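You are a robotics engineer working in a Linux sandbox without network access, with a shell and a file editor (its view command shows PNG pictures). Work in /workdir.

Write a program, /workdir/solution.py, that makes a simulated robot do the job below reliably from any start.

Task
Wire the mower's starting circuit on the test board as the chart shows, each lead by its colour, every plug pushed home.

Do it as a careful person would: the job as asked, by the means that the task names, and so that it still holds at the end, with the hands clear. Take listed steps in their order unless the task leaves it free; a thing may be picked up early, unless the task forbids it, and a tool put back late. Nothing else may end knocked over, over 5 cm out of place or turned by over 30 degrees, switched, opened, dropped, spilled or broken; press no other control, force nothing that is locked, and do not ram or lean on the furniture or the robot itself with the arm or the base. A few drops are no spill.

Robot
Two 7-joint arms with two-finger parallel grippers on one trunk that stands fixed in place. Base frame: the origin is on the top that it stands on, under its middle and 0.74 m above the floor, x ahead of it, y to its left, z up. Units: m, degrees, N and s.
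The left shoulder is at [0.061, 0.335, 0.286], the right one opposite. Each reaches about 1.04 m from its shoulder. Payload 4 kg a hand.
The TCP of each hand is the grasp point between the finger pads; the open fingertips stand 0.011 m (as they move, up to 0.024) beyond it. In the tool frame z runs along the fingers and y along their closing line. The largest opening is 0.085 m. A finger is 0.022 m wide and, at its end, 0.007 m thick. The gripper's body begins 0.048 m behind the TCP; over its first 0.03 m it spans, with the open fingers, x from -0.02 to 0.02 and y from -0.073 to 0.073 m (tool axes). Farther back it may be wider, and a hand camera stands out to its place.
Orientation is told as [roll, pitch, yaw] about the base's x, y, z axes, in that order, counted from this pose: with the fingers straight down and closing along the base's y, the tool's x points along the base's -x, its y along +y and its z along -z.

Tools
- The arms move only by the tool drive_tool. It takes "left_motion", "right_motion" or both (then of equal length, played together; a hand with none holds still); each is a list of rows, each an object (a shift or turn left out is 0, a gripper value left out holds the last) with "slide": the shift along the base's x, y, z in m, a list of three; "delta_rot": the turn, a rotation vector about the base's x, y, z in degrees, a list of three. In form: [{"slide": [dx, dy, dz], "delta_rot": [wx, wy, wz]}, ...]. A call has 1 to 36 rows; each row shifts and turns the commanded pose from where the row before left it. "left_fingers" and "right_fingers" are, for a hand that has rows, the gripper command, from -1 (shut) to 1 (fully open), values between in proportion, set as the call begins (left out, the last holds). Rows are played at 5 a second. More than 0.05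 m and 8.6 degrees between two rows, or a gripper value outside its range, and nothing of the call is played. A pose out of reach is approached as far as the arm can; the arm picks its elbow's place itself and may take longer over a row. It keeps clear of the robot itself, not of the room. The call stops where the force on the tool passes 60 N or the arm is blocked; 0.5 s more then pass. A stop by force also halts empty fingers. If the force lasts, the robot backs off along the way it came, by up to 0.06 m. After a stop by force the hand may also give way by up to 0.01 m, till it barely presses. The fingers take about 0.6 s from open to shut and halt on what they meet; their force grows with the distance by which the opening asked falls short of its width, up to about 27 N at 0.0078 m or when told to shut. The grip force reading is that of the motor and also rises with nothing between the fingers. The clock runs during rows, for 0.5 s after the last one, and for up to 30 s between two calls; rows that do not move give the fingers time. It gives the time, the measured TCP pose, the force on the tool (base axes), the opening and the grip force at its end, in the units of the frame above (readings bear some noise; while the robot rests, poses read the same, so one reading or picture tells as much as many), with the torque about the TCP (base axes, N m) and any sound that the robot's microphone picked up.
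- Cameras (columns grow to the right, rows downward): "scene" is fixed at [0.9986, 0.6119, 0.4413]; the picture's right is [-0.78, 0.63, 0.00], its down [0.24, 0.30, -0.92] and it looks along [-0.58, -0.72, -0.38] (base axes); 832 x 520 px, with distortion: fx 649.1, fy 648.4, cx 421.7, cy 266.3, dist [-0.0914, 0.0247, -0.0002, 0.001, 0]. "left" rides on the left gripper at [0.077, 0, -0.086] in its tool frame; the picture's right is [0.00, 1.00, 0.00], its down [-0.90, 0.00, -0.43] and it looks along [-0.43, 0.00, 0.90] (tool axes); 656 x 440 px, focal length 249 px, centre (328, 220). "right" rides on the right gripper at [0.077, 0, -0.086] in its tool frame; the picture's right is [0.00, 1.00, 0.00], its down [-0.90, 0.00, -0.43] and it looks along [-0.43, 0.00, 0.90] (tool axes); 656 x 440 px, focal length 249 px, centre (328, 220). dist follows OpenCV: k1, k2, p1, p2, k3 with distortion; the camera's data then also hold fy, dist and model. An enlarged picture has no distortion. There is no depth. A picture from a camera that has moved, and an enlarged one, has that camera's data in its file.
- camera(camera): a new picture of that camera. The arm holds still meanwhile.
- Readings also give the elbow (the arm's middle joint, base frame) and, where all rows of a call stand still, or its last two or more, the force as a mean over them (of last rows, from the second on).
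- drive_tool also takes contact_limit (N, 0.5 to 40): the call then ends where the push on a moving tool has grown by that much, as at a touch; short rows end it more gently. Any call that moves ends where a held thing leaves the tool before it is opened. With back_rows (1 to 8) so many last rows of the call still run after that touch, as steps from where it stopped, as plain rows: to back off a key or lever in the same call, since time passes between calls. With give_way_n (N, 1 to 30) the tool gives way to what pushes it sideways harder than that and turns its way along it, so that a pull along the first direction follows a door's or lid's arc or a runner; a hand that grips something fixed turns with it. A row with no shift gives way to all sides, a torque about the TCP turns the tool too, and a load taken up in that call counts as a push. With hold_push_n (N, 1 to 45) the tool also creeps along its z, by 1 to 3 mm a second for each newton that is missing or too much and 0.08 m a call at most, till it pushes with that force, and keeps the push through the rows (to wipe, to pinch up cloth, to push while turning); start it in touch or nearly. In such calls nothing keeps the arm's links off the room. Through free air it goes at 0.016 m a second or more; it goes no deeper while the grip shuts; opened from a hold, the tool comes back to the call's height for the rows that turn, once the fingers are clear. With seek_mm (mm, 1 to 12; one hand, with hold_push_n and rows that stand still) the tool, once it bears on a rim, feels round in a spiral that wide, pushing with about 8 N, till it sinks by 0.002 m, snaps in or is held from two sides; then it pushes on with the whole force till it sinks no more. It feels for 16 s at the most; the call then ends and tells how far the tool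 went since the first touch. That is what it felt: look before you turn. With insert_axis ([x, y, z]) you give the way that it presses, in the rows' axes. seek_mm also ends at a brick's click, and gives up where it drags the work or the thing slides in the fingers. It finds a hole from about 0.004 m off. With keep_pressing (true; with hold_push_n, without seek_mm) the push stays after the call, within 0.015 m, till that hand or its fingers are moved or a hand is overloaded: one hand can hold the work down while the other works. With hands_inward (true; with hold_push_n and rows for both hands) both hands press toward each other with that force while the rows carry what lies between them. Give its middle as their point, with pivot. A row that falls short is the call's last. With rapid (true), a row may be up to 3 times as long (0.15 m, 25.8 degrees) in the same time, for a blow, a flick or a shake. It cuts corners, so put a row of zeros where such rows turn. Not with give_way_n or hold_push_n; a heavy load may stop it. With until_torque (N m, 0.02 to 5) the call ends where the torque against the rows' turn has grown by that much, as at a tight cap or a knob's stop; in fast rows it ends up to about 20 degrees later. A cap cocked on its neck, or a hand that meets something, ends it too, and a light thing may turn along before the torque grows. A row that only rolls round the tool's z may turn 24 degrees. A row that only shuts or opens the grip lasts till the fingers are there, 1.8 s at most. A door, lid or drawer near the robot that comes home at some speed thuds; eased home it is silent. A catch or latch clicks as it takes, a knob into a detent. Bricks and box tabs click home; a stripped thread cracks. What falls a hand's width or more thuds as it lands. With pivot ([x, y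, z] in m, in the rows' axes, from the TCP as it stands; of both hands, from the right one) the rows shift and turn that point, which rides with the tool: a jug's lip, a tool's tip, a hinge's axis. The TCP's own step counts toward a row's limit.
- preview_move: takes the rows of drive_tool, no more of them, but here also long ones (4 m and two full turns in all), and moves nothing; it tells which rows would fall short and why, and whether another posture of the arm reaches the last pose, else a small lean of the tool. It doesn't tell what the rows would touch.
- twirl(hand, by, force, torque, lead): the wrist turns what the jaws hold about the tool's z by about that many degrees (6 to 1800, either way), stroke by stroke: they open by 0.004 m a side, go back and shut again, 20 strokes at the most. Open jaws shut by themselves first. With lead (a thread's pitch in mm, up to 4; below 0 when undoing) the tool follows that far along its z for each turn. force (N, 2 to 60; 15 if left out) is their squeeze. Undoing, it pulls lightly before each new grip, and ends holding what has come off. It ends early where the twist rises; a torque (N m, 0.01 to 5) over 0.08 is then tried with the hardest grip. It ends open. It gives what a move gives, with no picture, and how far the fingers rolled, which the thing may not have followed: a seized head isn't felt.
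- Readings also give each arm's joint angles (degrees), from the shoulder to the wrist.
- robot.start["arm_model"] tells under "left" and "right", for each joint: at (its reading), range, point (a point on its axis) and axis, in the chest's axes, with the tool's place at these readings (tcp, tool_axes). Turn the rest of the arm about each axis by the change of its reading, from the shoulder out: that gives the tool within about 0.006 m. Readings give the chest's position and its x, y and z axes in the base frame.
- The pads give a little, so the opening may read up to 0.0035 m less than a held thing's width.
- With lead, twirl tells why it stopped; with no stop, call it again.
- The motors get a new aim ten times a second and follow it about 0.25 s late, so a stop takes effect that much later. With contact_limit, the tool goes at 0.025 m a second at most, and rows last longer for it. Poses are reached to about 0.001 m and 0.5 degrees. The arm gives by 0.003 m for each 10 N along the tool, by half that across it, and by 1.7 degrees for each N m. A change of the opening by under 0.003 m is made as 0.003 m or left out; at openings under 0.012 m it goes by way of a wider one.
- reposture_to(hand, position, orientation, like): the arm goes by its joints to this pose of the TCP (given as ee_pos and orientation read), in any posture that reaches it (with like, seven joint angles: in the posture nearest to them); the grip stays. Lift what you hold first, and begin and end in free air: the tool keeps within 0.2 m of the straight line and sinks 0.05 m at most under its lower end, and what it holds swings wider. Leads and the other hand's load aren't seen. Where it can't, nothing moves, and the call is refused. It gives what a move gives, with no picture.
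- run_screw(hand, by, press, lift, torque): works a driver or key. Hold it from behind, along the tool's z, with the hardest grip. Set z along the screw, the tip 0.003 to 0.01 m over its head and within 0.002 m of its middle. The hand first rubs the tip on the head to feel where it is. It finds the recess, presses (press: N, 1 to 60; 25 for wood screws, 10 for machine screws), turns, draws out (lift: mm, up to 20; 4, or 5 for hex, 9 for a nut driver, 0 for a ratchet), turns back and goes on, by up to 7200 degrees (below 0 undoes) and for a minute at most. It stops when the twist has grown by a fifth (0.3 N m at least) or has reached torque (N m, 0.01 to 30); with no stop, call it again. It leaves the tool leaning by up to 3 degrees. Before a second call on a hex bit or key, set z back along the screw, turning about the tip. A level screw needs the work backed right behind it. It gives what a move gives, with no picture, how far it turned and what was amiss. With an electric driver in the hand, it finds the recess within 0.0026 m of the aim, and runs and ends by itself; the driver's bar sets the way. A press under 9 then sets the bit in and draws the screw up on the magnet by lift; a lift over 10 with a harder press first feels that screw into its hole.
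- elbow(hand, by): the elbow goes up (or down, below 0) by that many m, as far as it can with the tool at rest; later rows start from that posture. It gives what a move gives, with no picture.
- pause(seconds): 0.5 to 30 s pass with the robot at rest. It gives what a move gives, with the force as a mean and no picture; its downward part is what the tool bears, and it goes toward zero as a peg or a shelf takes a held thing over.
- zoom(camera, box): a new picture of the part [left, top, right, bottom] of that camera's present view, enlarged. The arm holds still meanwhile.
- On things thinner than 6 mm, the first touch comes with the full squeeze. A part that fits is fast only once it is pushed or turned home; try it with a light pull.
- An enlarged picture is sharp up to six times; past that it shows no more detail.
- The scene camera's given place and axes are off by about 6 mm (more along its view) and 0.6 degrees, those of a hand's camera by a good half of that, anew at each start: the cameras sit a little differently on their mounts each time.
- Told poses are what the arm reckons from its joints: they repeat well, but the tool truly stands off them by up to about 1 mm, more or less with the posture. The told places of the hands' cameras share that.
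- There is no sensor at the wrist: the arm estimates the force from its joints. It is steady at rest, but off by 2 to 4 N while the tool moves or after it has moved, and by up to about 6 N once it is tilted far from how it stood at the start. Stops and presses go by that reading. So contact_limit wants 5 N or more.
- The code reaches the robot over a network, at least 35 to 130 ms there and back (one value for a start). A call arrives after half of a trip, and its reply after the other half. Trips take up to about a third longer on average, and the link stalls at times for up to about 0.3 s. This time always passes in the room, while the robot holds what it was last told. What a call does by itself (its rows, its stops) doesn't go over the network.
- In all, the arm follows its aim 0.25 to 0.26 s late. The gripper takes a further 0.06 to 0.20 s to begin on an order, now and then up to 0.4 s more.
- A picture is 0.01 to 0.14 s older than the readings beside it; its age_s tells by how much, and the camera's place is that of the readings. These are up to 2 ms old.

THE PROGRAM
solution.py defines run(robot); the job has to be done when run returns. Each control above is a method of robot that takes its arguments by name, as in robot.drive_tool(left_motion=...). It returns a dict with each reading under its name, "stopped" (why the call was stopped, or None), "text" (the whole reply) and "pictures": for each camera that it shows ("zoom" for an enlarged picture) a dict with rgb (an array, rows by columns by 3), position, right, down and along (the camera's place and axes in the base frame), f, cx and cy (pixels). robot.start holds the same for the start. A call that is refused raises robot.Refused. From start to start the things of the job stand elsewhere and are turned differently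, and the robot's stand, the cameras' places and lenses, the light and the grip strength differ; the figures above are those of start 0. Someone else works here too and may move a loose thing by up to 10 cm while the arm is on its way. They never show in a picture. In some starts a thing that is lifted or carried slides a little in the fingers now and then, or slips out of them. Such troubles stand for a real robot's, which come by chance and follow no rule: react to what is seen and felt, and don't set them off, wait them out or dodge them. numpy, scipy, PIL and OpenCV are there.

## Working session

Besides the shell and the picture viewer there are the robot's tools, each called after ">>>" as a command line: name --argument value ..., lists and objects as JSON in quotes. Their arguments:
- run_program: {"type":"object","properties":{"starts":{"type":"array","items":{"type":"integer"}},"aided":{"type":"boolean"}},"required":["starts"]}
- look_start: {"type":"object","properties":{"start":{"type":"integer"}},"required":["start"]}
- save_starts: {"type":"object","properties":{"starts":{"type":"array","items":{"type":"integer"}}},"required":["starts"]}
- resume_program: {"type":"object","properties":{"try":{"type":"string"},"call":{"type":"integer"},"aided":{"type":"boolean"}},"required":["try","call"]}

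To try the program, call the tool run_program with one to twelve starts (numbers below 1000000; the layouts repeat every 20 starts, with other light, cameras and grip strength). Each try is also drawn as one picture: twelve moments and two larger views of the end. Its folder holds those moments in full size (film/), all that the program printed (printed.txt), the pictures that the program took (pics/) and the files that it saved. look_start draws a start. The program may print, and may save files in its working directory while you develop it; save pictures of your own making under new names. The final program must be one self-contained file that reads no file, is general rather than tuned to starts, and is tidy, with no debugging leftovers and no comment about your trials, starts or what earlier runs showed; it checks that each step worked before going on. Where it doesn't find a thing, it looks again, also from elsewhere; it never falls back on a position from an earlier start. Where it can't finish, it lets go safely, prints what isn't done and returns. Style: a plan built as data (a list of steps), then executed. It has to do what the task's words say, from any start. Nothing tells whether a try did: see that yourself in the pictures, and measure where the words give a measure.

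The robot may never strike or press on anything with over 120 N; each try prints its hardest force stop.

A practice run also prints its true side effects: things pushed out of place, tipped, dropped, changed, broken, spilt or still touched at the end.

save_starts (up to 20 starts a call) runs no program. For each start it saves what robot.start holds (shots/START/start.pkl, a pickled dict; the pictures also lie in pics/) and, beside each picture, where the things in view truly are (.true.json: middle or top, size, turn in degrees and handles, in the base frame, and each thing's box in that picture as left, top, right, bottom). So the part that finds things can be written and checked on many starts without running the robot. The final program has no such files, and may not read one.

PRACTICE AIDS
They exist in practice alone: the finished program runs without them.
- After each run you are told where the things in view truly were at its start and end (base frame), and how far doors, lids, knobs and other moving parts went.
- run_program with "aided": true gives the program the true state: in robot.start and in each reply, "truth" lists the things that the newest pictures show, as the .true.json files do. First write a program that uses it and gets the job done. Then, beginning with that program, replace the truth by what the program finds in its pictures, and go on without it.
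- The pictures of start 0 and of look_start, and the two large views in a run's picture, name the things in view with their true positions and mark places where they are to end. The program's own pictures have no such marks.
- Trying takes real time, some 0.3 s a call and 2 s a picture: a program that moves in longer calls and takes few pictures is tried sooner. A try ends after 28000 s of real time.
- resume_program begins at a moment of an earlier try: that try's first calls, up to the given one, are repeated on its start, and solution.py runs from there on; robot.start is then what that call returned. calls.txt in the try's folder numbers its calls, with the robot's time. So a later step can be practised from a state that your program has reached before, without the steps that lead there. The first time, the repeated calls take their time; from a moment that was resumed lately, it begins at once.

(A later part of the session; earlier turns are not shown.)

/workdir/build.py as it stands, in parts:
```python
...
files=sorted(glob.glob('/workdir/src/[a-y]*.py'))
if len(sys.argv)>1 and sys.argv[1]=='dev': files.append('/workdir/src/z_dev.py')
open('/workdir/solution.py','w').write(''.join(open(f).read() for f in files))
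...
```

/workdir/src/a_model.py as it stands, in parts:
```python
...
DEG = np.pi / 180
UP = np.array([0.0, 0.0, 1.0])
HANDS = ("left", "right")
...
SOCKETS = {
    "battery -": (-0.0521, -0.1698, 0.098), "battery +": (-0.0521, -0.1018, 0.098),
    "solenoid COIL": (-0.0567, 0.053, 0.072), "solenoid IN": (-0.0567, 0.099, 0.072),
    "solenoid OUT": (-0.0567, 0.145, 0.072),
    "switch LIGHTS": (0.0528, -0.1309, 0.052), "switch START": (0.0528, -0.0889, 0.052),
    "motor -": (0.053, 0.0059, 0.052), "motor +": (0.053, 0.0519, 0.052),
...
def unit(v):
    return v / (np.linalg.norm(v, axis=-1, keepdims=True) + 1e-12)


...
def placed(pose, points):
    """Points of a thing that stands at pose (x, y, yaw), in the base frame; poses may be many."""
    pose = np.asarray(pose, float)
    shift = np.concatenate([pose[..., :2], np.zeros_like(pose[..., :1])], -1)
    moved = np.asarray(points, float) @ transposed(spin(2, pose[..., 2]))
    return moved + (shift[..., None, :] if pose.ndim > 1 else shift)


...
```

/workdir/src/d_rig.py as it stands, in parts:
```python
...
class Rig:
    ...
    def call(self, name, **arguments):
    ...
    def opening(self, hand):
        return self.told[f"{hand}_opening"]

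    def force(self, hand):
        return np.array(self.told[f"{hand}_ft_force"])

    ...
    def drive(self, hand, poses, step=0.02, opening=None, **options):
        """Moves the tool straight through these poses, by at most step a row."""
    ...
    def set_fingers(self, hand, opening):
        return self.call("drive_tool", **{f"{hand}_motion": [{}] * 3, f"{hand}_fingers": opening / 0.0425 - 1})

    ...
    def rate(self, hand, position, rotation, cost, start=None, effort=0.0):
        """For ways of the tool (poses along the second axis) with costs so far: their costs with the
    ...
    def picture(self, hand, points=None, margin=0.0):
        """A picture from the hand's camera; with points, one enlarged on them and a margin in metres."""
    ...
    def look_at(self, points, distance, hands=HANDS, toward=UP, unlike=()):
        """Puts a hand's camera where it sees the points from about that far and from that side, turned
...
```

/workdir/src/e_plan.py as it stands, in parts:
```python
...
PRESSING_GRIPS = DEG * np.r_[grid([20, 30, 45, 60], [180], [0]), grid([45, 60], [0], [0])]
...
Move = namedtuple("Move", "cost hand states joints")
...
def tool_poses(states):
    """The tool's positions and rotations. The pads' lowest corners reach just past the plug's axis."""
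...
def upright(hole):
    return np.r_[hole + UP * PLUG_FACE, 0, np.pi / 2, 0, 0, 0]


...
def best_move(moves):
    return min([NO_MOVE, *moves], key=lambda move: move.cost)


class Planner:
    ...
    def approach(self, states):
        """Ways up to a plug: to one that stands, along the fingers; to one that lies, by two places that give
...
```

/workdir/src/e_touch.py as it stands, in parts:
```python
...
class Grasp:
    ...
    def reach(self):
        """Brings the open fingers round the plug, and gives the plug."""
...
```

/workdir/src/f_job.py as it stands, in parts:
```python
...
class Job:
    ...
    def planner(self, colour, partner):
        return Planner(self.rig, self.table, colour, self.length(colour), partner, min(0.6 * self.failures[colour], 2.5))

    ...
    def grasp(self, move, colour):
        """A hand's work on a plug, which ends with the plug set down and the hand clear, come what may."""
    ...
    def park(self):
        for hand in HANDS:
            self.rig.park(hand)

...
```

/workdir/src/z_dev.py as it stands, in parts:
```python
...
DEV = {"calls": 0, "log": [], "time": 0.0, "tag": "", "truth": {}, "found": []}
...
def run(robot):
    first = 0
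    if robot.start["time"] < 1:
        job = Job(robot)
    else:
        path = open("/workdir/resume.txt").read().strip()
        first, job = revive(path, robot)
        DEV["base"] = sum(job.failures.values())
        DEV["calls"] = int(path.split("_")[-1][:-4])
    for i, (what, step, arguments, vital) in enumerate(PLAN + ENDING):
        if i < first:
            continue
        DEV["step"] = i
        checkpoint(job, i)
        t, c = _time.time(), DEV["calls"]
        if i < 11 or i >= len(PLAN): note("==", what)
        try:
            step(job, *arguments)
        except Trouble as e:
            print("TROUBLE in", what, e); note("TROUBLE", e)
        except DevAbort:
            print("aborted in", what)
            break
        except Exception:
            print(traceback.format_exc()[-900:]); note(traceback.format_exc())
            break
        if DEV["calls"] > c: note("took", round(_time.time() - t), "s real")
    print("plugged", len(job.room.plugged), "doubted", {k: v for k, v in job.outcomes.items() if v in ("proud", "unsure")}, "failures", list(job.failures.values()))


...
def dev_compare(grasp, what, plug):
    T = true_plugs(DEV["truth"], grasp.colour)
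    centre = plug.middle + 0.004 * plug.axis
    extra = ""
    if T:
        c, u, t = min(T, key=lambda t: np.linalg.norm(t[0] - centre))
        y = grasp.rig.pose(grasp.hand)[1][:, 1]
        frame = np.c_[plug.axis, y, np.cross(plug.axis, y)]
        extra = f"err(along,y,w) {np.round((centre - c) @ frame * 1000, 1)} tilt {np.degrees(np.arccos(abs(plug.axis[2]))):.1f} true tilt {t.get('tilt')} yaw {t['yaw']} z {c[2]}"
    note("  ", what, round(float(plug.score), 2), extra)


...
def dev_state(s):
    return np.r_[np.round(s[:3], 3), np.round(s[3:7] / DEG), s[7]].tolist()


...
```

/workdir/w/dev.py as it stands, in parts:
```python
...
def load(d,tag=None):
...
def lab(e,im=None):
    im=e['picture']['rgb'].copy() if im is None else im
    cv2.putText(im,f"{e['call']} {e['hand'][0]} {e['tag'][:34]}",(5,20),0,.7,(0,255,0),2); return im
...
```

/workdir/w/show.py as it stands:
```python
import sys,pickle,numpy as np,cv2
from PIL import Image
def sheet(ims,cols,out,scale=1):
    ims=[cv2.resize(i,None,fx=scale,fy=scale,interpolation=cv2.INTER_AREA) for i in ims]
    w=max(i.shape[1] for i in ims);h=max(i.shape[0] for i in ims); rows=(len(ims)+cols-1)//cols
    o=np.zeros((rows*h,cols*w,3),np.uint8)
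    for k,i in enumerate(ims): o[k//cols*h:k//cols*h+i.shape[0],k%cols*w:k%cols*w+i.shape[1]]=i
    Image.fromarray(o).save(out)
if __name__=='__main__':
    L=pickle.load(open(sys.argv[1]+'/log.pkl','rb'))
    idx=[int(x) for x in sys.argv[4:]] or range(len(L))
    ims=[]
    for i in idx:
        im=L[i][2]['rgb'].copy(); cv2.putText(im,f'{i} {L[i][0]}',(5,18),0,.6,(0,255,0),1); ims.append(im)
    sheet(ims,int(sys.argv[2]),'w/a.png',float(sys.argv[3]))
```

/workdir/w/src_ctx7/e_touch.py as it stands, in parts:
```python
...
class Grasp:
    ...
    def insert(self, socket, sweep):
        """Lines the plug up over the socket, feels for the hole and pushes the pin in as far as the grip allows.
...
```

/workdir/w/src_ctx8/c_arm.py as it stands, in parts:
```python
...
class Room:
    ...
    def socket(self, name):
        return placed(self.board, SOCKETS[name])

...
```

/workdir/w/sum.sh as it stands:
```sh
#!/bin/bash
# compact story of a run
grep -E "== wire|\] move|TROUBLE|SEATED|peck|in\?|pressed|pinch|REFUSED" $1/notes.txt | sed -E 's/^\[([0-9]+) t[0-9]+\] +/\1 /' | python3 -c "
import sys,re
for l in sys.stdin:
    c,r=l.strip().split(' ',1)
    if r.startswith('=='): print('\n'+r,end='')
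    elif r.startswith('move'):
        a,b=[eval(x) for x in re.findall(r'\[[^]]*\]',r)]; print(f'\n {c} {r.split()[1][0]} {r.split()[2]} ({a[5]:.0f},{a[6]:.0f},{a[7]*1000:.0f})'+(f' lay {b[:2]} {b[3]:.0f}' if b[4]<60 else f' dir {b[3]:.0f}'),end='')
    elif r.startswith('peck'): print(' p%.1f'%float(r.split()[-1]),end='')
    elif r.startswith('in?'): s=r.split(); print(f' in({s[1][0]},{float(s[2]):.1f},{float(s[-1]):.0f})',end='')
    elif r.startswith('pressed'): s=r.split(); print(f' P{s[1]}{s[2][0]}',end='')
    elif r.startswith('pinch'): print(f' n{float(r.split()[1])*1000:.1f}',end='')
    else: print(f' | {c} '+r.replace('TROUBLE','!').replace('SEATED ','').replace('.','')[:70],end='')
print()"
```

```bash
cd /workdir; grep -h SCAN runs/025*/notes.txt | sed -E 's/^\[[^]]*\] SCAN //' | sort -k3,3n -k2,2n | awk '{print}' | column -c 200; grep -h -B1 "mean(" runs/025*/notes.txt | grep -v '^--' | sed -E 's/^\[[^]]*\] +//; s/yaw.*//; s/err\(along,y,w\)//' | paste - - | head -60; grep -c SHAKE runs/025*/notes.txt
```

```text
held 0.99  [ 1.2  0.6 -0.6] tilt 0.7 true tilt 1 	mean(noise 4.1) 1.05  [ 1.1  0.8 -0.5] tilt 0.6 true tilt 1 
held 0.78  [-0.5  0.8  1.1] tilt 86.4 true tilt 88 	mean(noise 1.6) 0.84  [-0.7  0.6  0.9] tilt 87.9 true tilt 88 
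held 0.96  [ 0.9  0.  -1.1] tilt 0.9 true tilt 1 	mean(noise 1.7) 1.03  [ 0.8  0.1 -1.1] tilt 0.8 true tilt 1 
held 0.91  [ 3.4 -0.  -2. ] tilt 0.8 true tilt 0 	mean(noise 2.5) 0.93  [ 3.   0.  -1.8] tilt 0.5 true tilt 0 
held 0.85  [-1.4  0.2  0.8] tilt 88.1 true tilt 89 	mean(noise 1.4) 0.86  [-1.4  0.3  0.8] tilt 88.2 true tilt 89 
held 0.93  [0.8 0.7 2.4] tilt 84.0 true tilt 67 	mean(noise 2.1) 0.97  [0.5 0.8 2.8] tilt 83.0 true tilt 67 
held 0.98  [2.5 0.5 2.2] tilt 9.7 true tilt 1 	mean(noise 2.1) 0.99  [ 0.9  0.6 -0.2] tilt 0.8 true tilt 1 
held 0.88  [-0.5 -0.3 -0.2] tilt 16.9 true tilt 3 	mean(noise 4.9) 0.89  [-0.3 -0.2 -0.1] tilt 16.6 true tilt 3 
held 0.96  [-1.2  0.5 -0.3] tilt 2.5 true tilt 3 	mean(noise 2.4) 0.96  [-1.6  0.5 -0. ] tilt 2.5 true tilt 3 
held 0.95  [ 0.   1.3 -1.2] tilt 2.1 true tilt 3 	mean(noise 3.8) 0.97  [-0.   0.9 -1.2] tilt 1.8 true tilt 3 
held 0.73  [0.3 2.4 0.1] tilt 89.4 true tilt 90 	mean(noise 3.8) 0.75  [-1.1  2.4 -1.1] tilt 87.2 true tilt 90 
held 0.76  [-0.5  1.8  0.8] tilt 11.4 true tilt 10 	mean(noise 3.9) 0.81  [-0.   1.9  0.4] tilt 11.6 true tilt 10 
held 0.91  [ 1.1 -0.6 -1.5] tilt 1.4 true tilt 1 	mean(noise 3.6) 0.98  [ 0.4  0.4 -0.9] tilt 0.7 true tilt 1 
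held 0.95  [ 1.4 -0.  -0.7] tilt 0.2 true tilt 1 	mean(noise 5.0) 1  [ 1.   0.1 -0.6] tilt 0.7 true tilt 1 
runs/025_start413/notes.txt:0
runs/025_start414/notes.txt:3
runs/025_start415/notes.txt:1
runs/025_start416/notes.txt:1
runs/025_start418/notes.txt:0
runs/025_start419/notes.txt:1bash: column: command not found
```

```bash
cd /workdir; sed -i 's/|pinch|/|pinch|SHAKE|/' w/sum.sh; for s in 413 414 415 416 418 419; do echo "--- $s"; w/sum.sh runs/025_start$s | sed -E 's/( n[0-9.]+){3,}/ scan/g'; done
```

```text
--- 413

== wire the yellow lead
 78 l 2.8 (30,180,0) dir -120 p6.4 in(T,6.3,0) P22s scan | 136 solenoid COIL [ 0 -0  0]
 147 l 2.1 (15,180,0) dir 60 p2.5 P10- in(T,9.4,0) P22s scan | 206 switch START [ 0 -0  0]
== wire the red lead
 215 r 2.4 (15,180,0) dir -30 p5.3 P10- in(T,9.0,0) P22s scan | 270 battery + [ 0 -0  0]
 276 l 1.3 (41,0,0) dir 15 p0.4 P10- p1.6 P10- in(T,7.7,2) P22s scan | 345 solenoid IN [ 0 -0  0]
== wire the blue lead
 350 r 1.4 (23,180,0) dir -15 p7.3 in(T,7.0,0) n7.4 P32s scan | 408 solenoid OUT [ 0 -0  0]
 417 l 1.4 (-40,180,0) lay [0.392, 0.241] 79
 445 r 1.4 (23,180,0) dir -45 p4.1 P10- in(T,8.8,1) P22s scan | 498 motor + [ 0 -0  0]
== wire the black lead
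 504 r 1.8 (15,180,0) dir -105 p8.6 in(T,8.1,1) P22s scan | 555 battery - [ 0 -0  0]
 560 r 0.7 (0,0,0) lay [0.573, -0.419] -35
 589 r 1.5 (23,180,0) dir -30 p5.9 P10- in(T,11.4,1) P22s scan | 648 motor - [ 0 -0  0]
--- 414

== wire the yellow lead
 77 r 2.8 (0,0,0) lay [0.352, -0.179] 15
 142 r 2.1 (0,180,0) lay [0.373, -0.579] -90
 180 l 2.8 (0,180,0) lay [0.312, -0.199] 114 | 189 ! its plug lies askew
 189 r 1.6 (23,180,0) dir 60 p4.7 P10- in(T,9.9,0) P22s scan | 251 switch START [ 0 -0  0]
 255 r 2.9 (-40,180,0) lay [0.392, -0.379] 89 | 272 SHAKE True None | 277 ! the fingers shut to 00027 m, which isn't a plug alone
 281 r 2.8 (15,180,0) dir -30 | 289 ! its plug lies askew
 289 r 1.9 (23,180,0) dir -0 p6.1 in(T,6.2,1) P22s scan | 339 solenoid COIL [0 0 0]
== wire the red lead
 345 r 1.1 (30,180,0) dir 15 p7.8 in(T,5.9,0) P22- n6.8 P32s scan | 398 battery + [0 0 4]
 403 r 1.2 (30,180,0) dir 0 p-1.4 p1.8 P10- in(T,8.4,1) P22s scan | 467 solenoid IN [0 0 0]
== wire the blue lead
 502 l 1.4 (30,180,0) dir 45 p4.4 P10- in(T,8.7,1) P22- n7.1 P32s scan | 570 solenoid OUT [0 0 0]
 589 l 3.7 (-40,180,0) lay [0.292, -0.219] 30 | 595 ! its plug lies askew
 595 l 3.2 (-40,180,0) lay [0.292, -0.219] 30 | 601 ! its plug lies askew
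 601 l 3.3 (-40,180,0) lay [0.292, -0.219] 30
 629 l 2.6 (23,180,5) dir 60 p-1.4 p-0.6 p-1.1 p-0.3 p-0.2 p-0.7 p-1.4 p-1.6 p-1.5 p3.0 P10- p-1.6 p-1.2 p-1.5 p-1.3 | 741 SHAKE True None | 746 ! the hole of motor + wasn't found
 750 l 3.3 (15,180,7) dir 60 | 756 ! its plug lies askew
 756 l 3 (30,180,4) dir 60 p3.1 P10- in(T,8.8,2) n8.2 P32- n7.5 P42- n11.9 | 811 motor + [ 0 -1  6]
 811 r 0.1 (60,180,0) dir 270 n7.5 P32s n2.4 | 844 ! no loose plug of it was found | 866 ! no loose plug of it was found
 866 l 3.2 (23,180,0) lay [0.292, -0.059] 30 | 890 SHAKE True None | 892 ! the left arm didn't get there | 929 ! no loose plug of it was found | 929 ! it took too many attempts
== wire the black lead
 934 r 1 (30,180,0) dir 30 p8.4 in(T,8.8,10) p8.7 in(T,8.8,1) P22s scan | 995 battery - [0 0 0]
 1000 r 0.6 (23,180,0) dir -0 p3.7 P10- in(T,8.4,0) P22s scan | 1050 motor - [0 0 0]
 1095 r 3.3 (48,0,0) dir -15 p7.4 in(T,7.4,0) n3.1 P32- n3.1 P42- scan p1.3 P10- in(T,8.1,1) P22s scan | 1222 motor + [0 0 0] | 1237 ! no way was found to handle its plug
--- 415

== wire the yellow lead
 96 r 2.4 (15,180,0) dir -15 p7.6 in(T,7.7,1) P22s scan | 145 solenoid COIL [0 0 0]
 157 l 1.1 (15,180,0) dir 60 p5.3 P10- in(T,9.0,1) P22- n7.1 P32- n6.9 P42- n11.5 | 219 switch START [ 0 -0  5]
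 219 r 0.1 (60,0,0) dir 270 n6.9 P32s n6.0
== wire the red lead
 242 r 4.3 (-25,0,0) lay [0.274, -0.659] 25
 270 r 0.9 (23,180,0) dir 30 p8.4 in(T,7.8,1) P22s scan | 328 battery + [0 0 0]
 333 r 1.3 (30,180,0) dir 15 p5.9 P10- in(T,8.2,0) P22s scan | 382 solenoid IN [0 0 0]
== wire the blue lead
 389 l 2 (15,180,0) dir 45 p2.8 P10- in(T,6.9,1) P22s scan | 448 solenoid OUT [0 0 0] | 459 ! no way was found to handle its plug | 464 ! no way was found to handle its plug
 464 l 2.4 (30,180,0) lay [0.332, -0.059] 15
 524 l 1.1 (23,180,0) dir 45 p6.3 in(T,6.2,1) P22s scan | 583 solenoid OUT [0 0 0]
 588 l 3.3 (0,0,0) lay [0.232, -0.059] 69 | 595 ! its plug lies askew
 595 l 3.7 (15,180,7) dir 60 p-0.0 p-0.0 p-0.5 p6.6 in(T,6.2,1) n8.0 P32- n7.1 P42s scan | 677 motor + [0 0 0]
== wire the black lead
 685 r 1.3 (30,180,0) dir 30 | 691 ! its plug lies askew
 691 r 1.2 (30,180,0) dir 30 | 702 SHAKE True None | 707 ! the fingers shut to 00000 m, which isn't a plug alone
 713 r 1.7 (41,0,0) dir 15 p4.9 P10- in(T,8.9,2) P22s scan | 767 battery - [-0  0  0]
 772 r 1.4 (23,180,0) dir 15 p7.4 in(T,7.2,0) P22s scan | 822 motor - [0 0 0]
--- 416

== wire the yellow lead
 85 r 2.2 (15,180,0) dir -30 p7.3 in(T,8.2,0) P22s scan | 135 solenoid COIL [0 0 0]
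 140 l 0.9 (23,180,0) dir 60 p5.4 P10- in(T,9.2,0) P22s scan | 203 switch START [1 0 1]
== wire the red lead
 212 r 1.2 (30,180,0) dir 15 p2.9 P10- in(T,7.3,0) P22s scan | 268 battery + [0 0 0]
 273 r 2.6 (15,180,0) dir 60 p-0.8 p-0.2 p0.2 P10- p0.3 P10- p7.2 in(T,7.2,0) P22s scan | 346 solenoid IN [0 0 0]
== wire the blue lead
 353 r 2.5 (15,180,0) dir -45 p5.7 P10- in(T,6.7,1) P22s scan | 404 motor + [0 0 0]
 410 l 2 (-20,180,0) lay [0.393, -0.199] 64 | 418 ! its plug lies askew
 418 l 1.4 (30,180,0) dir 45 | 436 SHAKE True None | 441 ! the left arm was held up on its way
 445 l 2.3 (15,180,0) dir 30 | 451 ! its plug lies askew
 451 l 1 (15,180,0) dir 45 p4.7 P10- in(T,6.8,1) P22s scan | 503 solenoid OUT [0 0 0]
== wire the black lead
 511 r 1.8 (15,180,0) dir 15 p7.5 in(T,7.4,0) P22s scan | 560 battery - [0 0 0]
 564 r 0.9 (23,180,0) dir -0 p5.2 P10- in(T,6.5,0) P22s scan | 616 motor - [0 0 0]
--- 418

== wire the yellow lead
 101 r 2.3 (23,180,0) dir -30 p6.2 in(T,6.1,1) P22s scan | 148 solenoid COIL [-0  0  0]
 153 l 2.3 (30,180,0) dir 60 p2.4 P10- in(T,8.4,1) P22s scan | 217 switch START [ 0 -0  0]
== wire the red lead
 226 r 1.4 (23,180,0) dir 30 p4.7 P10- in(T,7.2,0) P22s scan | 278 battery + [-0 -0  0]
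 283 r 1.8 (15,180,0) dir 60 p7.2 in(T,7.1,1) P22s scan | 335 solenoid IN [0 0 0]
== wire the blue lead
 340 l 2 (30,180,0) dir -0 p6.4 in(T,7.0,0) P22s scan | 403 solenoid OUT [0 0 0]
 409 l 2.3 (37,180,0) dir 75 p5.7 P10- in(T,9.7,0) n7.6 P32s scan | 478 motor + [ 0 -0  0]
== wire the black lead
 487 r 1.2 (15,180,0) dir 15 p8.2 in(T,8.1,0) P22s scan | 539 battery - [-0 -0  0]
 543 r 1 (23,180,0) dir 0 p6.8 in(T,6.9,1) P22s scan | 598 motor - [ 0 -0  0]
--- 419

== wire the yellow lead
 91 r 2.2 (23,180,0) dir -30 p6.5 in(T,6.3,0) P22s scan | 152 solenoid COIL [-0 -0  0]
 164 l 1.2 (23,180,0) dir 60 | 173 ! its plug lies askew
 173 l 0.9 (23,180,0) dir 60 p5.1 P10- in(T,8.7,2) P22- n7.7 P32- n11.5 | 222 switch START [ 0 -0  6]
 222 r 0.1 (60,0,0) dir 270 n2.5 | 249 ! no way was found to handle its plug | 256 ! no way was found to handle its plug
 256 r 3.1 (48,0,0) lay [0.373, -0.369] 450
 324 r 2.2 (23,180,0) dir -60 p6.6 in(T,8.8,1) P22s scan | 371 switch START [ 0 -0  0]
 387 r 4.1 (23,180,0) dir 30 p4.5 P10- in(T,6.7,1) P22s scan | 441 solenoid COIL [-0 -0  1]
== wire the red lead
 447 r 1.2 (23,180,0) dir 30 p8.4 in(T,6.5,1) P22s scan | 499 battery + [ 0 -0  0]
 504 r 1.5 (30,180,0) dir -0 p3.4 P10- in(T,7.9,0) P22s scan | 554 solenoid IN [-0 -0  0]
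== wire the blue lead
 562 l 1.7 (23,180,0) dir 30 p6.9 in(T,6.5,0) P22s scan | 615 solenoid OUT [-0 -0  0]
 620 l 3.1 (15,180,7) dir 45 p4.5 P10- in(T,7.0,1) n8.1 P32s scan | 676 motor + [0 0 0]
== wire the black lead
 684 r 1 (30,180,0) dir 30 | 690 ! its plug lies askew
 690 r 0.9 (30,180,0) dir 30 p0.6 P10- | 729 SHAKE True None | 734 ! its plug slipped out of the fingers
 770 r 1.5 (15,180,0) dir -0 p7.7 in(T,8.3,3) P22s scan | 824 battery - [ 0 -0  0]
 830 r 2.1 (-20,180,0) lay [0.293, -0.829] -43 | 837 ! its plug lies askew
 837 r 1.6 (-20,180,0) lay [0.313, -0.829] -54
 865 r 2.7 (15,180,0) dir 0 p8.3 in(T,8.7,0) P22s scan | 915 motor - [0 0 0]
 930 r 0.3 (45,180,0) dir 330 n6.5
```

View /workdir/runs/025_start416/film.png

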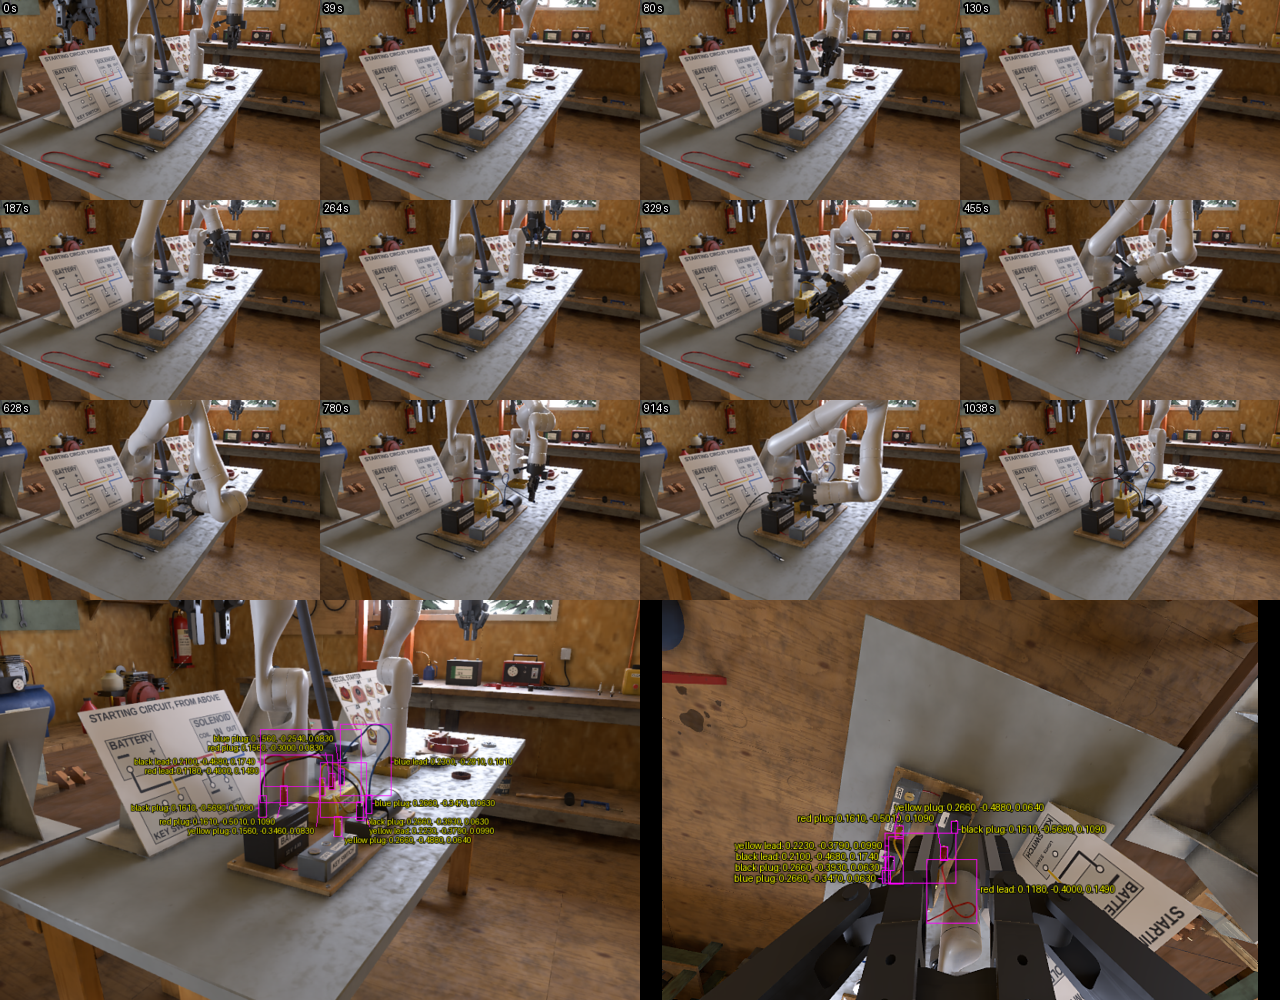

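```bash
cd /workdir; grep -H SCAN runs/025*/notes.txt | sed -E 's/runs.025_start//; s/.notes.txt:\[([0-9]+)[^]]*\] SCAN/ \1/' | python3 -c "
import sys,collections
D=collections.defaultdict(list)
for l in sys.stdin:
    s,c,h,lean,sg,w=l.split(None,5); w=eval(w)
    D[(int(round(int(lean)/7.5)*7.5),sg)].append(f'{h[0]}{3-len(w)}({w[-2] if len(w)>1 else 0},{w[-1]})'+(f'<{s}:{c}>' if len(w)<4 else ''))
for k in sorted(D): print(k,' '.join(D[k]))
"; python3 - <<'E'
import sys; sys.path.insert(0,'w')
from dev import *
ims=[]
for d in ('runs/025_start416','runs/025_start418','runs/025_start415'):
    L=load(d,'dev_seated'); ims+=[lab(L[-1])]
    ims.append(cv2.resize(cv2.imread(sorted(glob.glob(d+'/film/*.png'))[-1])[100:400,200:650,::-1],(656,440)))
sheet(ims,2,'w/a.png',1)
E
```

```text
(7, '1') l-3(7.4,12.1) l2(0,11.5)<415:216> l-2(7.6,12.0) r-1(8.1,11.5) r-1(7.7,12.1)
(15, '1') r-2(7.4,12.1) r-2(7.4,12.1) r-3(7.6,12.0) l-3(7.1,12.0) r-2(7.7,11.5) r-2(7.7,11.5) l-2(8.1,12.1) r-2(7.6,11.2) r-3(7.6,12.0) l2(0,11.5)<419:219> l-2(8.1,12.1) r-2(8.1,11.5) r-2(8.1,12.1)
(22, '1') r-2(7.4,11.7) r-2(8.2,11.7) r-3(7.0,11.7) r-3(7.5,11.6) r-2(7.5,11.6) l2(0,11.9)<414:808> r-2(8.2,11.6) r-3(7.6,12.0) l-3(8.0,12.0) r-2(8.0,11.5) l-3(7.7,12.1) r-2(7.7,11.5) r-1(7.6,11.6) r-2(8.0,11.6) r-3(7.6,11.6) r-3(7.7,12.1) r-2(7.7,11.5) r-2(7.7,11.5) r-2(7.7,11.5) l-2(7.7,11.5)
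(30, '1') l-3(7.4,12.1) r1(7.5,11.6)<414:395> r-3(7.5,11.9) l-2(7.1,11.6) r-3(7.5,11.9) r-2(7.6,11.5) r-3(7.7,11.5) l-2(7.6,11.6) l-3(7.2,11.6) r-2(7.7,11.5)
(37, '-1') l-3(7.4,11.3) r-4(7.1,11.6) r-3(6.9,11.3)
(37, '1') l-3(7.2,11.6)
(45, '-1') r-3(6.8,10.9)
```

View /workdir/w/a.png

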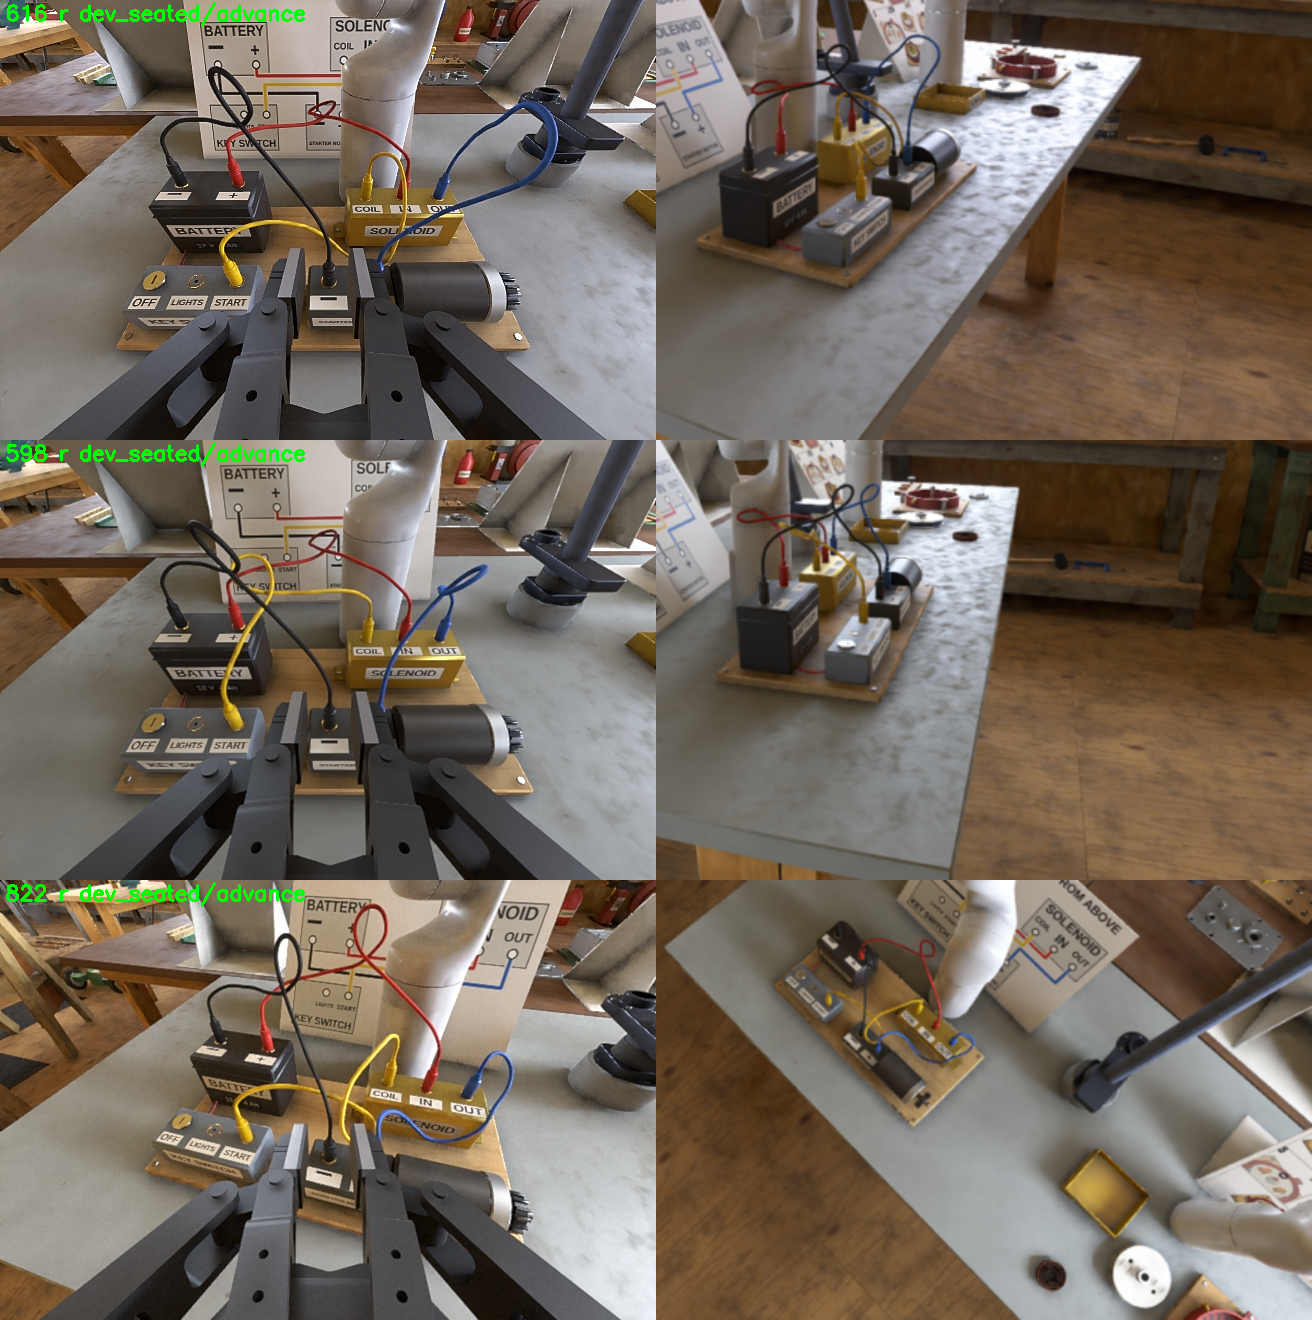

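```bash
cd /workdir; python3 - <<'E'
import sys; sys.path.insert(0,'w')
from dev import *
for d in ('runs/025_start416','runs/025_start418','runs/025_start415','runs/025_start419','runs/023_start403'):
    L=load(d); hist={}
    for e in L:
        if e['board'] is None: continue
        for t in e['truth'] or []:
            if t['name'].endswith(' plug'):
                for n,p in SOCKETS.items():
                    if np.linalg.norm(placed(e['board'],p)+UP*.011-t['centre'])<.003:
                        h=hist.setdefault(n,[])
                        if not h or abs(h[-1][1]-t['yaw'])>1.5: h.append((e['call'],t['yaw']))
    print(d,hist)
print([t for t in L[-1]['truth']][:4])
E
```

```text
runs/025_start416 {'solenoid COIL': [(135, 53.0)], 'switch START': [(203, -149.0)], 'battery +': [(268, 105.0), (381, 103.0), (508, 101.0)], 'solenoid IN': [(346, -108.0), (575, -106.0)], 'motor +': [(404, 35.0)], 'solenoid OUT': [(503, 15.0)], 'battery -': [(560, 103.0)], 'motor -': [(616, 15.0)]}
runs/025_start418 {'solenoid COIL': [(148, 54.0)], 'switch START': [(217, -18.0)], 'battery +': [(278, 103.0), (436, 101.0), (598, 99.0)], 'solenoid IN': [(335, -96.0)], 'solenoid OUT': [(403, 87.0)], 'motor +': [(478, -130.0)], 'battery -': [(539, 102.0)], 'motor -': [(598, 14.0)]}
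runs/025_start415 {'solenoid COIL': [(145, 73.0)], 'switch START': [(238, 179.0)], 'battery +': [(328, 125.0)], 'solenoid IN': [(382, 30.0)], 'solenoid OUT': [(448, 138.0), (583, 111.0)], 'motor +': [(677, -126.0)], 'battery -': [(767, 98.0)], 'motor -': [(822, 31.0)]}
runs/025_start419 {'solenoid COIL': [(152, 55.0), (441, 115.0)], 'switch START': [(371, -70.0)], 'battery +': [(499, 122.0)], 'solenoid IN': [(554, -170.0)], 'solenoid OUT': [(615, 123.0)], 'motor +': [(676, -168.0)], 'battery -': [(824, 71.0)], 'motor -': [(915, -152.0)]}
runs/023_start403 {'solenoid COIL': [(128, 62.0)], 'switch START': [(181, 172.0)], 'battery +': [(228, 161.0)], 'solenoid IN': [(277, -138.0)], 'solenoid OUT': [(323, 73.0)], 'motor +': [(370, 101.0)], 'battery -': [(413, -2.0)], 'motor -': [(452, 13.0)]}
[{'name': 'red lead', 'centre': [0.322, -0.099, 0.166], 'corners': [[0.361, -0.201, 0.132], [0.356, -0.001, 0.106], [0.267, -0.083, 0.193], [0.36, -0.201, 0.151]], 'top_z': 0.195}, {'name': 'red plug', 'centre': [0.361, -0.201, 0.109], 'size': [0.012, 0.012, 0.05], 'yaw': 160.0, 'tilt': 0, 'foot_top_z': [0.084, 0.134]}, {'name': 'red plug', 'centre': [0.356, 0.0, 0.083], 'size': [0.012, 0.012, 0.05], 'yaw': -138.0, 'tilt': 0, 'foot_top_z': [0.058, 0.108]}, {'name': 'blue lead', 'centre': [0.425, 0.03, 0.152], 'corners': [[0.465, -0.048, 0.086], [0.461, 0.063, 0.176], [0.358, 0.052, 0.143], [0.356, 0.045, 0.125]], 'top_z': 0.2}]
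```

```bash
cd /workdir; rm -f scan.txt; ls runs/025_start416/state*; python3 - <<'E'
def sub(f,a,b,n=1):
    s=open(f).read(); assert s.count(a)==n,(f,a,s.count(a)); open(f,'w').write(s.replace(a,b))
sub('src/z_dev.py','''        DEV["calls"] = int(path.split("_")[-1][:-4])
''','''        DEV["calls"] = int(path.split("_")[-1][:-4])
        if os.path.exists("/workdir/exp.py"):
            try:
                exec(open("/workdir/exp.py").read(), {**globals(), "job": job, "rig": job.rig, "room": job.room})
            except Exception:
                print(traceback.format_exc()[-1200:])
            return
''')
E
cat > exp.py <<'E'
def show(tag):
    out=[]
    for t in DEV["truth"]:
        if t["name"]=="red lead": out.append((t["centre"],t["corners"][2:],t["top_z"]))
        if t["name"]=="red plug": out.append(t["yaw"])
    print(tag,DEV["calls"],out)
pts=np.array([[0.1,-0.4,0.15],[0.16,-0.5,0.12],[0.16,-0.28,0.1],[0.06,-0.335,0.25],[0.1,-0.4,0.25]])
for hand,tw in (("left",[1,0.6,0.6]),("left",[0.6,0,1]),("right",[1,-0.6,0.5]),("right",[0.2,-1,0.7])):
    rig.look_at(pts,0.35,[hand],toward=unit(np.array(tw,float)))
    rig.picture(hand,pts,0.04); show(hand)
job.park()
E
python3 build.py dev; echo /workdir/runs/025_start416/state_630.pkl > resume.txt
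```

```text
runs/025_start416/state_0.pkl
runs/025_start416/state_135.pkl
runs/025_start416/state_2.pkl
runs/025_start416/state_203.pkl
runs/025_start416/state_23.pkl
runs/025_start416/state_268.pkl
runs/025_start416/state_346.pkl
runs/025_start416/state_39.pkl
runs/025_start416/state_404.pkl
runs/025_start416/state_418.pkl
runs/025_start416/state_441.pkl
runs/025_start416/state_451.pkl
runs/025_start416/state_503.pkl
runs/025_start416/state_53.pkl
runs/025_start416/state_560.pkl
runs/025_start416/state_616.pkl
runs/025_start416/state_627.pkl
runs/025_start416/state_630.pkl
runs/025_start416/state_79.pkl
runs/025_start416/state_9.pkl
```

>>> resume_program --try "025_start416" --call 630 --aided true

```text
start 416: the program ran to its end; ended at 1068 s after 14 calls; force stops 0; side effects: tb red lead is still touched; picture: runs/026_start416/film.png
truly, at the start (base frame, m): red lead middle [0.1, -0.816, 0.003]; red plug middle [0.224, -0.827, 0.006], turned 96.0 degrees; red plug middle [0.219, -0.779, 0.006], turned 96.0 degrees; blue lead middle [0.25, -0.163, 0.003]; blue plug middle [0.356, -0.18, 0.006], turned 100.0 degrees; blue plug middle [0.347, -0.133, 0.006], turned 100.0 degrees; black lead middle [0.159, -0.652, 0.003]; black plug middle [0.277, -0.69, 0.006], turned 80.0 degrees; black plug middle [0.286, -0.643, 0.006], turned 80.0 degrees; yellow lead middle [0.2, -0.027, 0.003]; yellow plug middle [0.312, -0.07, 0.006], turned 80.0 degrees; yellow plug middle [0.32, -0.023, 0.006], turned 80.0 degrees; rusty rewind spring middle [0.332, 0.19, 0.006], turned 90.0 degrees; yellow scrap tray middle [0.142, 0.16, 0.014], turned 90.0 degrees; wiring chart middle [-0.141, -0.439, 0.133], turned 90.0 degrees
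truly, at the end (base frame, m): red lead middle [0.118, -0.4, 0.149]; red plug middle [0.161, -0.501, 0.109], turned 99.0 degrees; red plug middle [0.156, -0.3, 0.083], turned -106.0 degrees; blue lead middle [0.23, -0.281, 0.161]; blue plug middle [0.156, -0.254, 0.083], turned 15.0 degrees; blue plug middle [0.266, -0.347, 0.063], turned 35.0 degrees; black lead middle [0.21, -0.468, 0.174]; black plug middle [0.266, -0.393, 0.063], turned 15.0 degrees; black plug middle [0.161, -0.569, 0.109], turned 103.0 degrees; yellow lead middle [0.223, -0.379, 0.099]; yellow plug middle [0.156, -0.346, 0.083], turned 52.0 degrees; yellow plug middle [0.266, -0.488, 0.064], turned -149.0 degrees
left 634 [([0.118, -0.4, 0.149], [[0.056, -0.392, 0.153], [0.056, -0.41, 0.147]], 0.158), 100.0, -106.0]
left 636 [([0.118, -0.4, 0.149], [[0.056, -0.392, 0.153], [0.056, -0.41, 0.147]], 0.158), 100.0, -106.0]
right 641 [([0.118, -0.4, 0.149], [[0.056, -0.392, 0.153], [0.056, -0.41, 0.147]], 0.158), 100.0, -106.0]
right 643 [([0.118, -0.4, 0.149], [[0.056, -0.392, 0.153], [0.056, -0.41, 0.147]], 0.158), 100.0, -106.0]
```

```bash
cd /workdir; python3 w/dev.py runs/026_start416 2 1
```

```text
(no output)
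```

View /workdir/w/a.png

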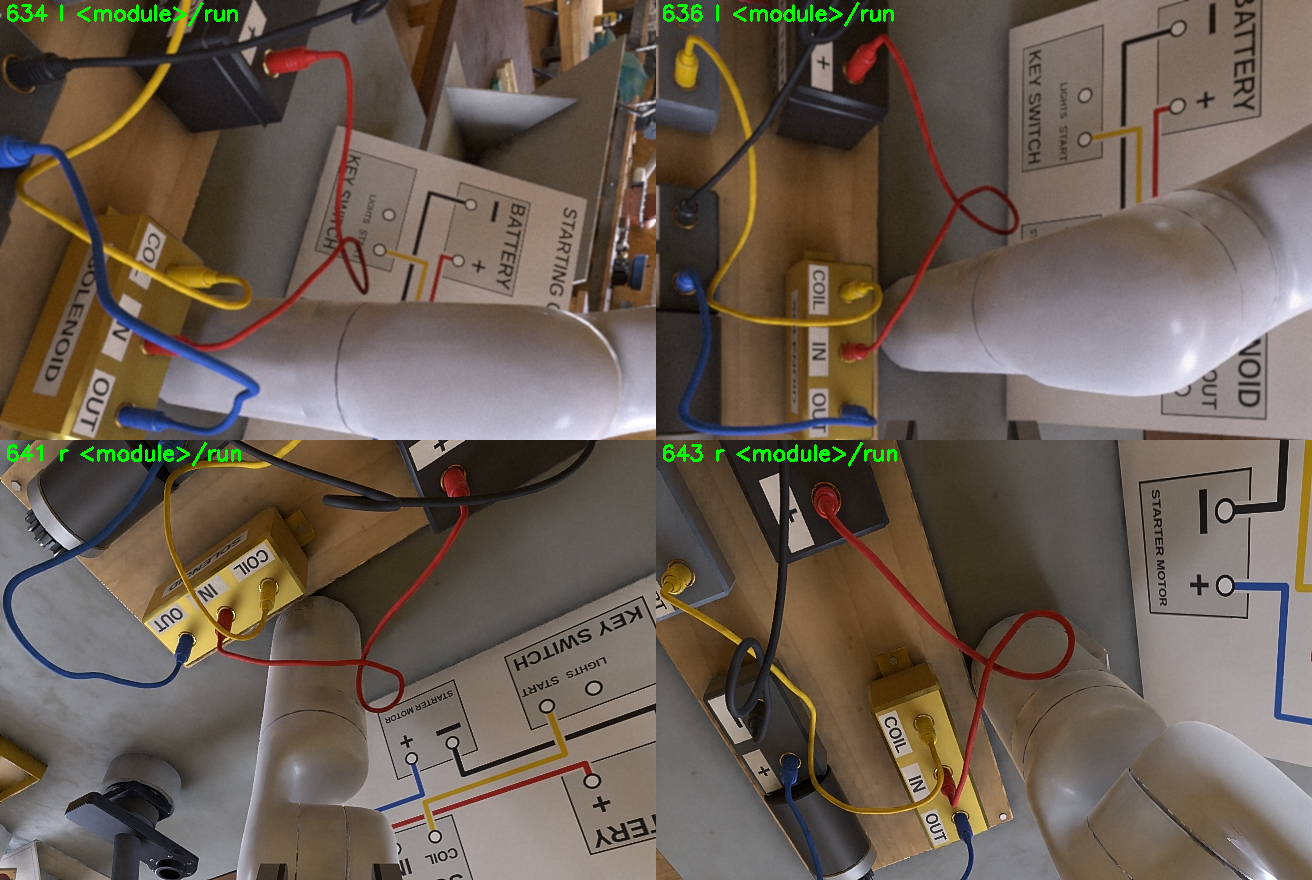

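```bash
cd /workdir; cat > exp.py <<'E'
def show(tag):
    rig.picture("left")
    out=[]
    for t in DEV["truth"]:
        if t["name"]=="red lead": out.append((t["centre"],t["corners"][2:],t["top_z"]))
        if t["name"]=="red plug": out.append(t["yaw"])
    print(tag,DEV["calls"],out)
def look(tag):
    rig.call("camera",camera="scene")
    out=[]
    for t in DEV["truth"]:
        if t["name"]=="red lead": out.append((t["centre"],t["corners"][2:],t["top_z"]))
        if t["name"]=="red plug": out.append((t["yaw"],t["centre"][2]))
    print(tag,DEV["calls"],out)
def spin_plug(socket,turn,colour="red"):
    room.plugged.discard(socket)
    pl=job.planner(colour,None); moves=[]
    for hand in HANDS:
        states=np.c_[np.tile(upright(room.socket(socket))[:5],(24*len(PRESSING_GRIPS),1)),np.repeat(PRESSING_GRIPS,24,0)]
        states[:,3]=np.tile(np.arange(24)*15*DEG,len(PRESSING_GRIPS))
        ways=np.concatenate([pl.approach(states),states[:,None]+np.linspace(0,turn,5)[1:,None]*np.eye(8)[3]],1)
        ways=np.concatenate([ways,pl.approach(ways[:,-1])[:,2::-1]],1)
        costs,joints=pl.rate(hand,ways,np.zeros(len(ways)),rig.joints(hand))
        moves.append(Move(costs.min(),hand,ways[costs.argmin()],joints[costs.argmin()]))
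    move=best_move(moves); print(move.hand,round(move.cost,1),dev_state(move.states[3]))
    with job.grasp(move,colour) as g:
        g.reach(); rig.set_fingers(g.hand,0.0); print("op",rig.opening(g.hand))
        for s in move.states[4:8]:
            r=rig.drive(g.hand,[tool_poses(s)]); look(f"  F{rig.force(g.hand)}")
        room.plugged.add(socket)
look("start")
for k in range(3):
    spin_plug("battery +",-75*DEG); look("after")
job.park(); look("end")
E
```

```text
(no output)
```

>>> resume_program --try "025_start416" --call 630 --aided true

```text
start 416: the program ran to its end; ended at 1125 s after 53 calls; force stops 0; side effects: none; picture: runs/027_start416/film.png
truly, at the start (base frame, m): red lead middle [0.1, -0.816, 0.003]; red plug middle [0.224, -0.827, 0.006], turned 96.0 degrees; red plug middle [0.219, -0.779, 0.006], turned 96.0 degrees; blue lead middle [0.25, -0.163, 0.003]; blue plug middle [0.356, -0.18, 0.006], turned 100.0 degrees; blue plug middle [0.347, -0.133, 0.006], turned 100.0 degrees; black lead middle [0.159, -0.652, 0.003]; black plug middle [0.277, -0.69, 0.006], turned 80.0 degrees; black plug middle [0.286, -0.643, 0.006], turned 80.0 degrees; yellow lead middle [0.2, -0.027, 0.003]; yellow plug middle [0.312, -0.07, 0.006], turned 80.0 degrees; yellow plug middle [0.32, -0.023, 0.006], turned 80.0 degrees; rusty rewind spring middle [0.332, 0.19, 0.006], turned 90.0 degrees; yellow scrap tray middle [0.142, 0.16, 0.014], turned 90.0 degrees; wiring chart middle [-0.141, -0.439, 0.133], turned 90.0 degrees
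truly, at the end (base frame, m): red lead middle [0.142, -0.422, 0.118]; red plug middle [0.161, -0.501, 0.109], turned -125.0 degrees; red plug middle [0.156, -0.3, 0.083], turned -106.0 degrees; blue lead middle [0.23, -0.281, 0.161]; blue plug middle [0.156, -0.254, 0.083], turned 15.0 degrees; blue plug middle [0.266, -0.347, 0.063], turned 35.0 degrees; black lead middle [0.194, -0.46, 0.165]; black plug middle [0.266, -0.393, 0.063], turned 16.0 degrees; black plug middle [0.161, -0.569, 0.109], turned 102.0 degrees; yellow lead middle [0.223, -0.379, 0.099]; yellow plug middle [0.156, -0.346, 0.083], turned 52.0 degrees; yellow plug middle [0.266, -0.488, 0.064], turned -149.0 degrees
start 631 [([0.118, -0.4, 0.149], [[0.056, -0.392, 0.153], [0.056, -0.41, 0.147]], 0.158), (100.0, 0.109), (-106.0, 0.083)]
right 1.0 [0.161, -0.501, 0.113, 45.0, 90.0, 30.0, 180.0, 0.0]
op 0.0121
  F[1.3 1.4 4.2] 639 [([0.121, -0.401, 0.136], [[0.066, -0.389, 0.118], [0.065, -0.411, 0.11]], 0.156), (81.0, 0.109), (-106.0, 0.083)]
  F[3.4 4.7 4.1] 641 [([0.123, -0.401, 0.134], [[0.156, -0.301, 0.106], [0.071, -0.414, 0.104]], 0.156), (62.0, 0.109), (-106.0, 0.083)]
  F[4.  3.4 5.8] 643 [([0.127, -0.402, 0.13], [[0.156, -0.301, 0.106], [0.16, -0.501, 0.132]], 0.156), (43.0, 0.109)]
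  F[4.  4.4 6.9] 645 [([0.132, -0.403, 0.127], [[0.156, -0.301, 0.106], [0.16, -0.501, 0.132]], 0.155), (25.0, 0.109)]
after 648 [([0.132, -0.403, 0.127], [[0.156, -0.301, 0.106], [0.16, -0.501, 0.132]], 0.155), (25.0, 0.109), (-106.0, 0.083)]
right 1.0 [0.161, -0.501, 0.113, 45.0, 90.0, 30.0, 180.0, 0.0]
op 0.0121
  F[1.7 2.4 4.5] 655 [([0.139, -0.407, 0.121], [[0.156, -0.301, 0.106], [0.161, -0.501, 0.132]], 0.155), (6.0, 0.109), (-106.0, 0.083)]
  F[2.5 1.4 7.5] 657 [([0.145, -0.409, 0.12], [[0.156, -0.301, 0.106], [0.161, -0.501, 0.132]], 0.155), (-13.0, 0.109)]
  F[4.2 2.  8.9] 659 [([0.149, -0.411, 0.12], [[0.156, -0.3, 0.106], [0.16, -0.501, 0.132]], 0.155), (-31.0, 0.109)]
  F[ 5.1  0.2 12.2] 661 [([0.152, -0.412, 0.12], [[0.156, -0.3, 0.106], [0.16, -0.501, 0.132]], 0.155), (-49.0, 0.109)]
after 664 [([0.151, -0.412, 0.12], [[0.156, -0.3, 0.106], [0.16, -0.501, 0.132]], 0.155), (-49.0, 0.109), (-106.0, 0.083)]
right 1.0 [0.161, -0.501, 0.113, 45.0, 90.0, 30.0, 180.0, 0.0]
op 0.0121
  F[2.9 1.9 6.1] 671 [([0.134, -0.421, 0.116], [[0.156, -0.3, 0.106], [0.083, -0.442, 0.106]], 0.15), (-68.0, 0.109), (-106.0, 0.083)]
  F[5.3 7.4 6.4] 673 [([0.137, -0.421, 0.115], [[0.156, -0.3, 0.106], [0.089, -0.442, 0.103]], 0.15), (-87.0, 0.109), (-106.0, 0.083)]
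  F[7.4 6.  7.3] 675 [([0.141, -0.422, 0.114], [[0.156, -0.3, 0.106], [0.095, -0.443, 0.102]], 0.15), (-106.0, 0.109)]
  F[ 8.4  4.  10.9] 677 [([0.145, -0.423, 0.115], [[0.156, -0.3, 0.106], [0.168, -0.511, 0.146]], 0.15), (-125.0, 0.109)]
after 680 [([0.142, -0.422, 0.118], [[0.156, -0.3, 0.106], [0.168, -0.511, 0.148]], 0.151), (-125.0, 0.109), (-106.0, 0.083)]
end 683 [([0.142, -0.422, 0.118], [[0.156, -0.3, 0.106], [0.168, -0.511, 0.148]], 0.151), (-125.0, 0.109), (-106.0, 0.083)]
```

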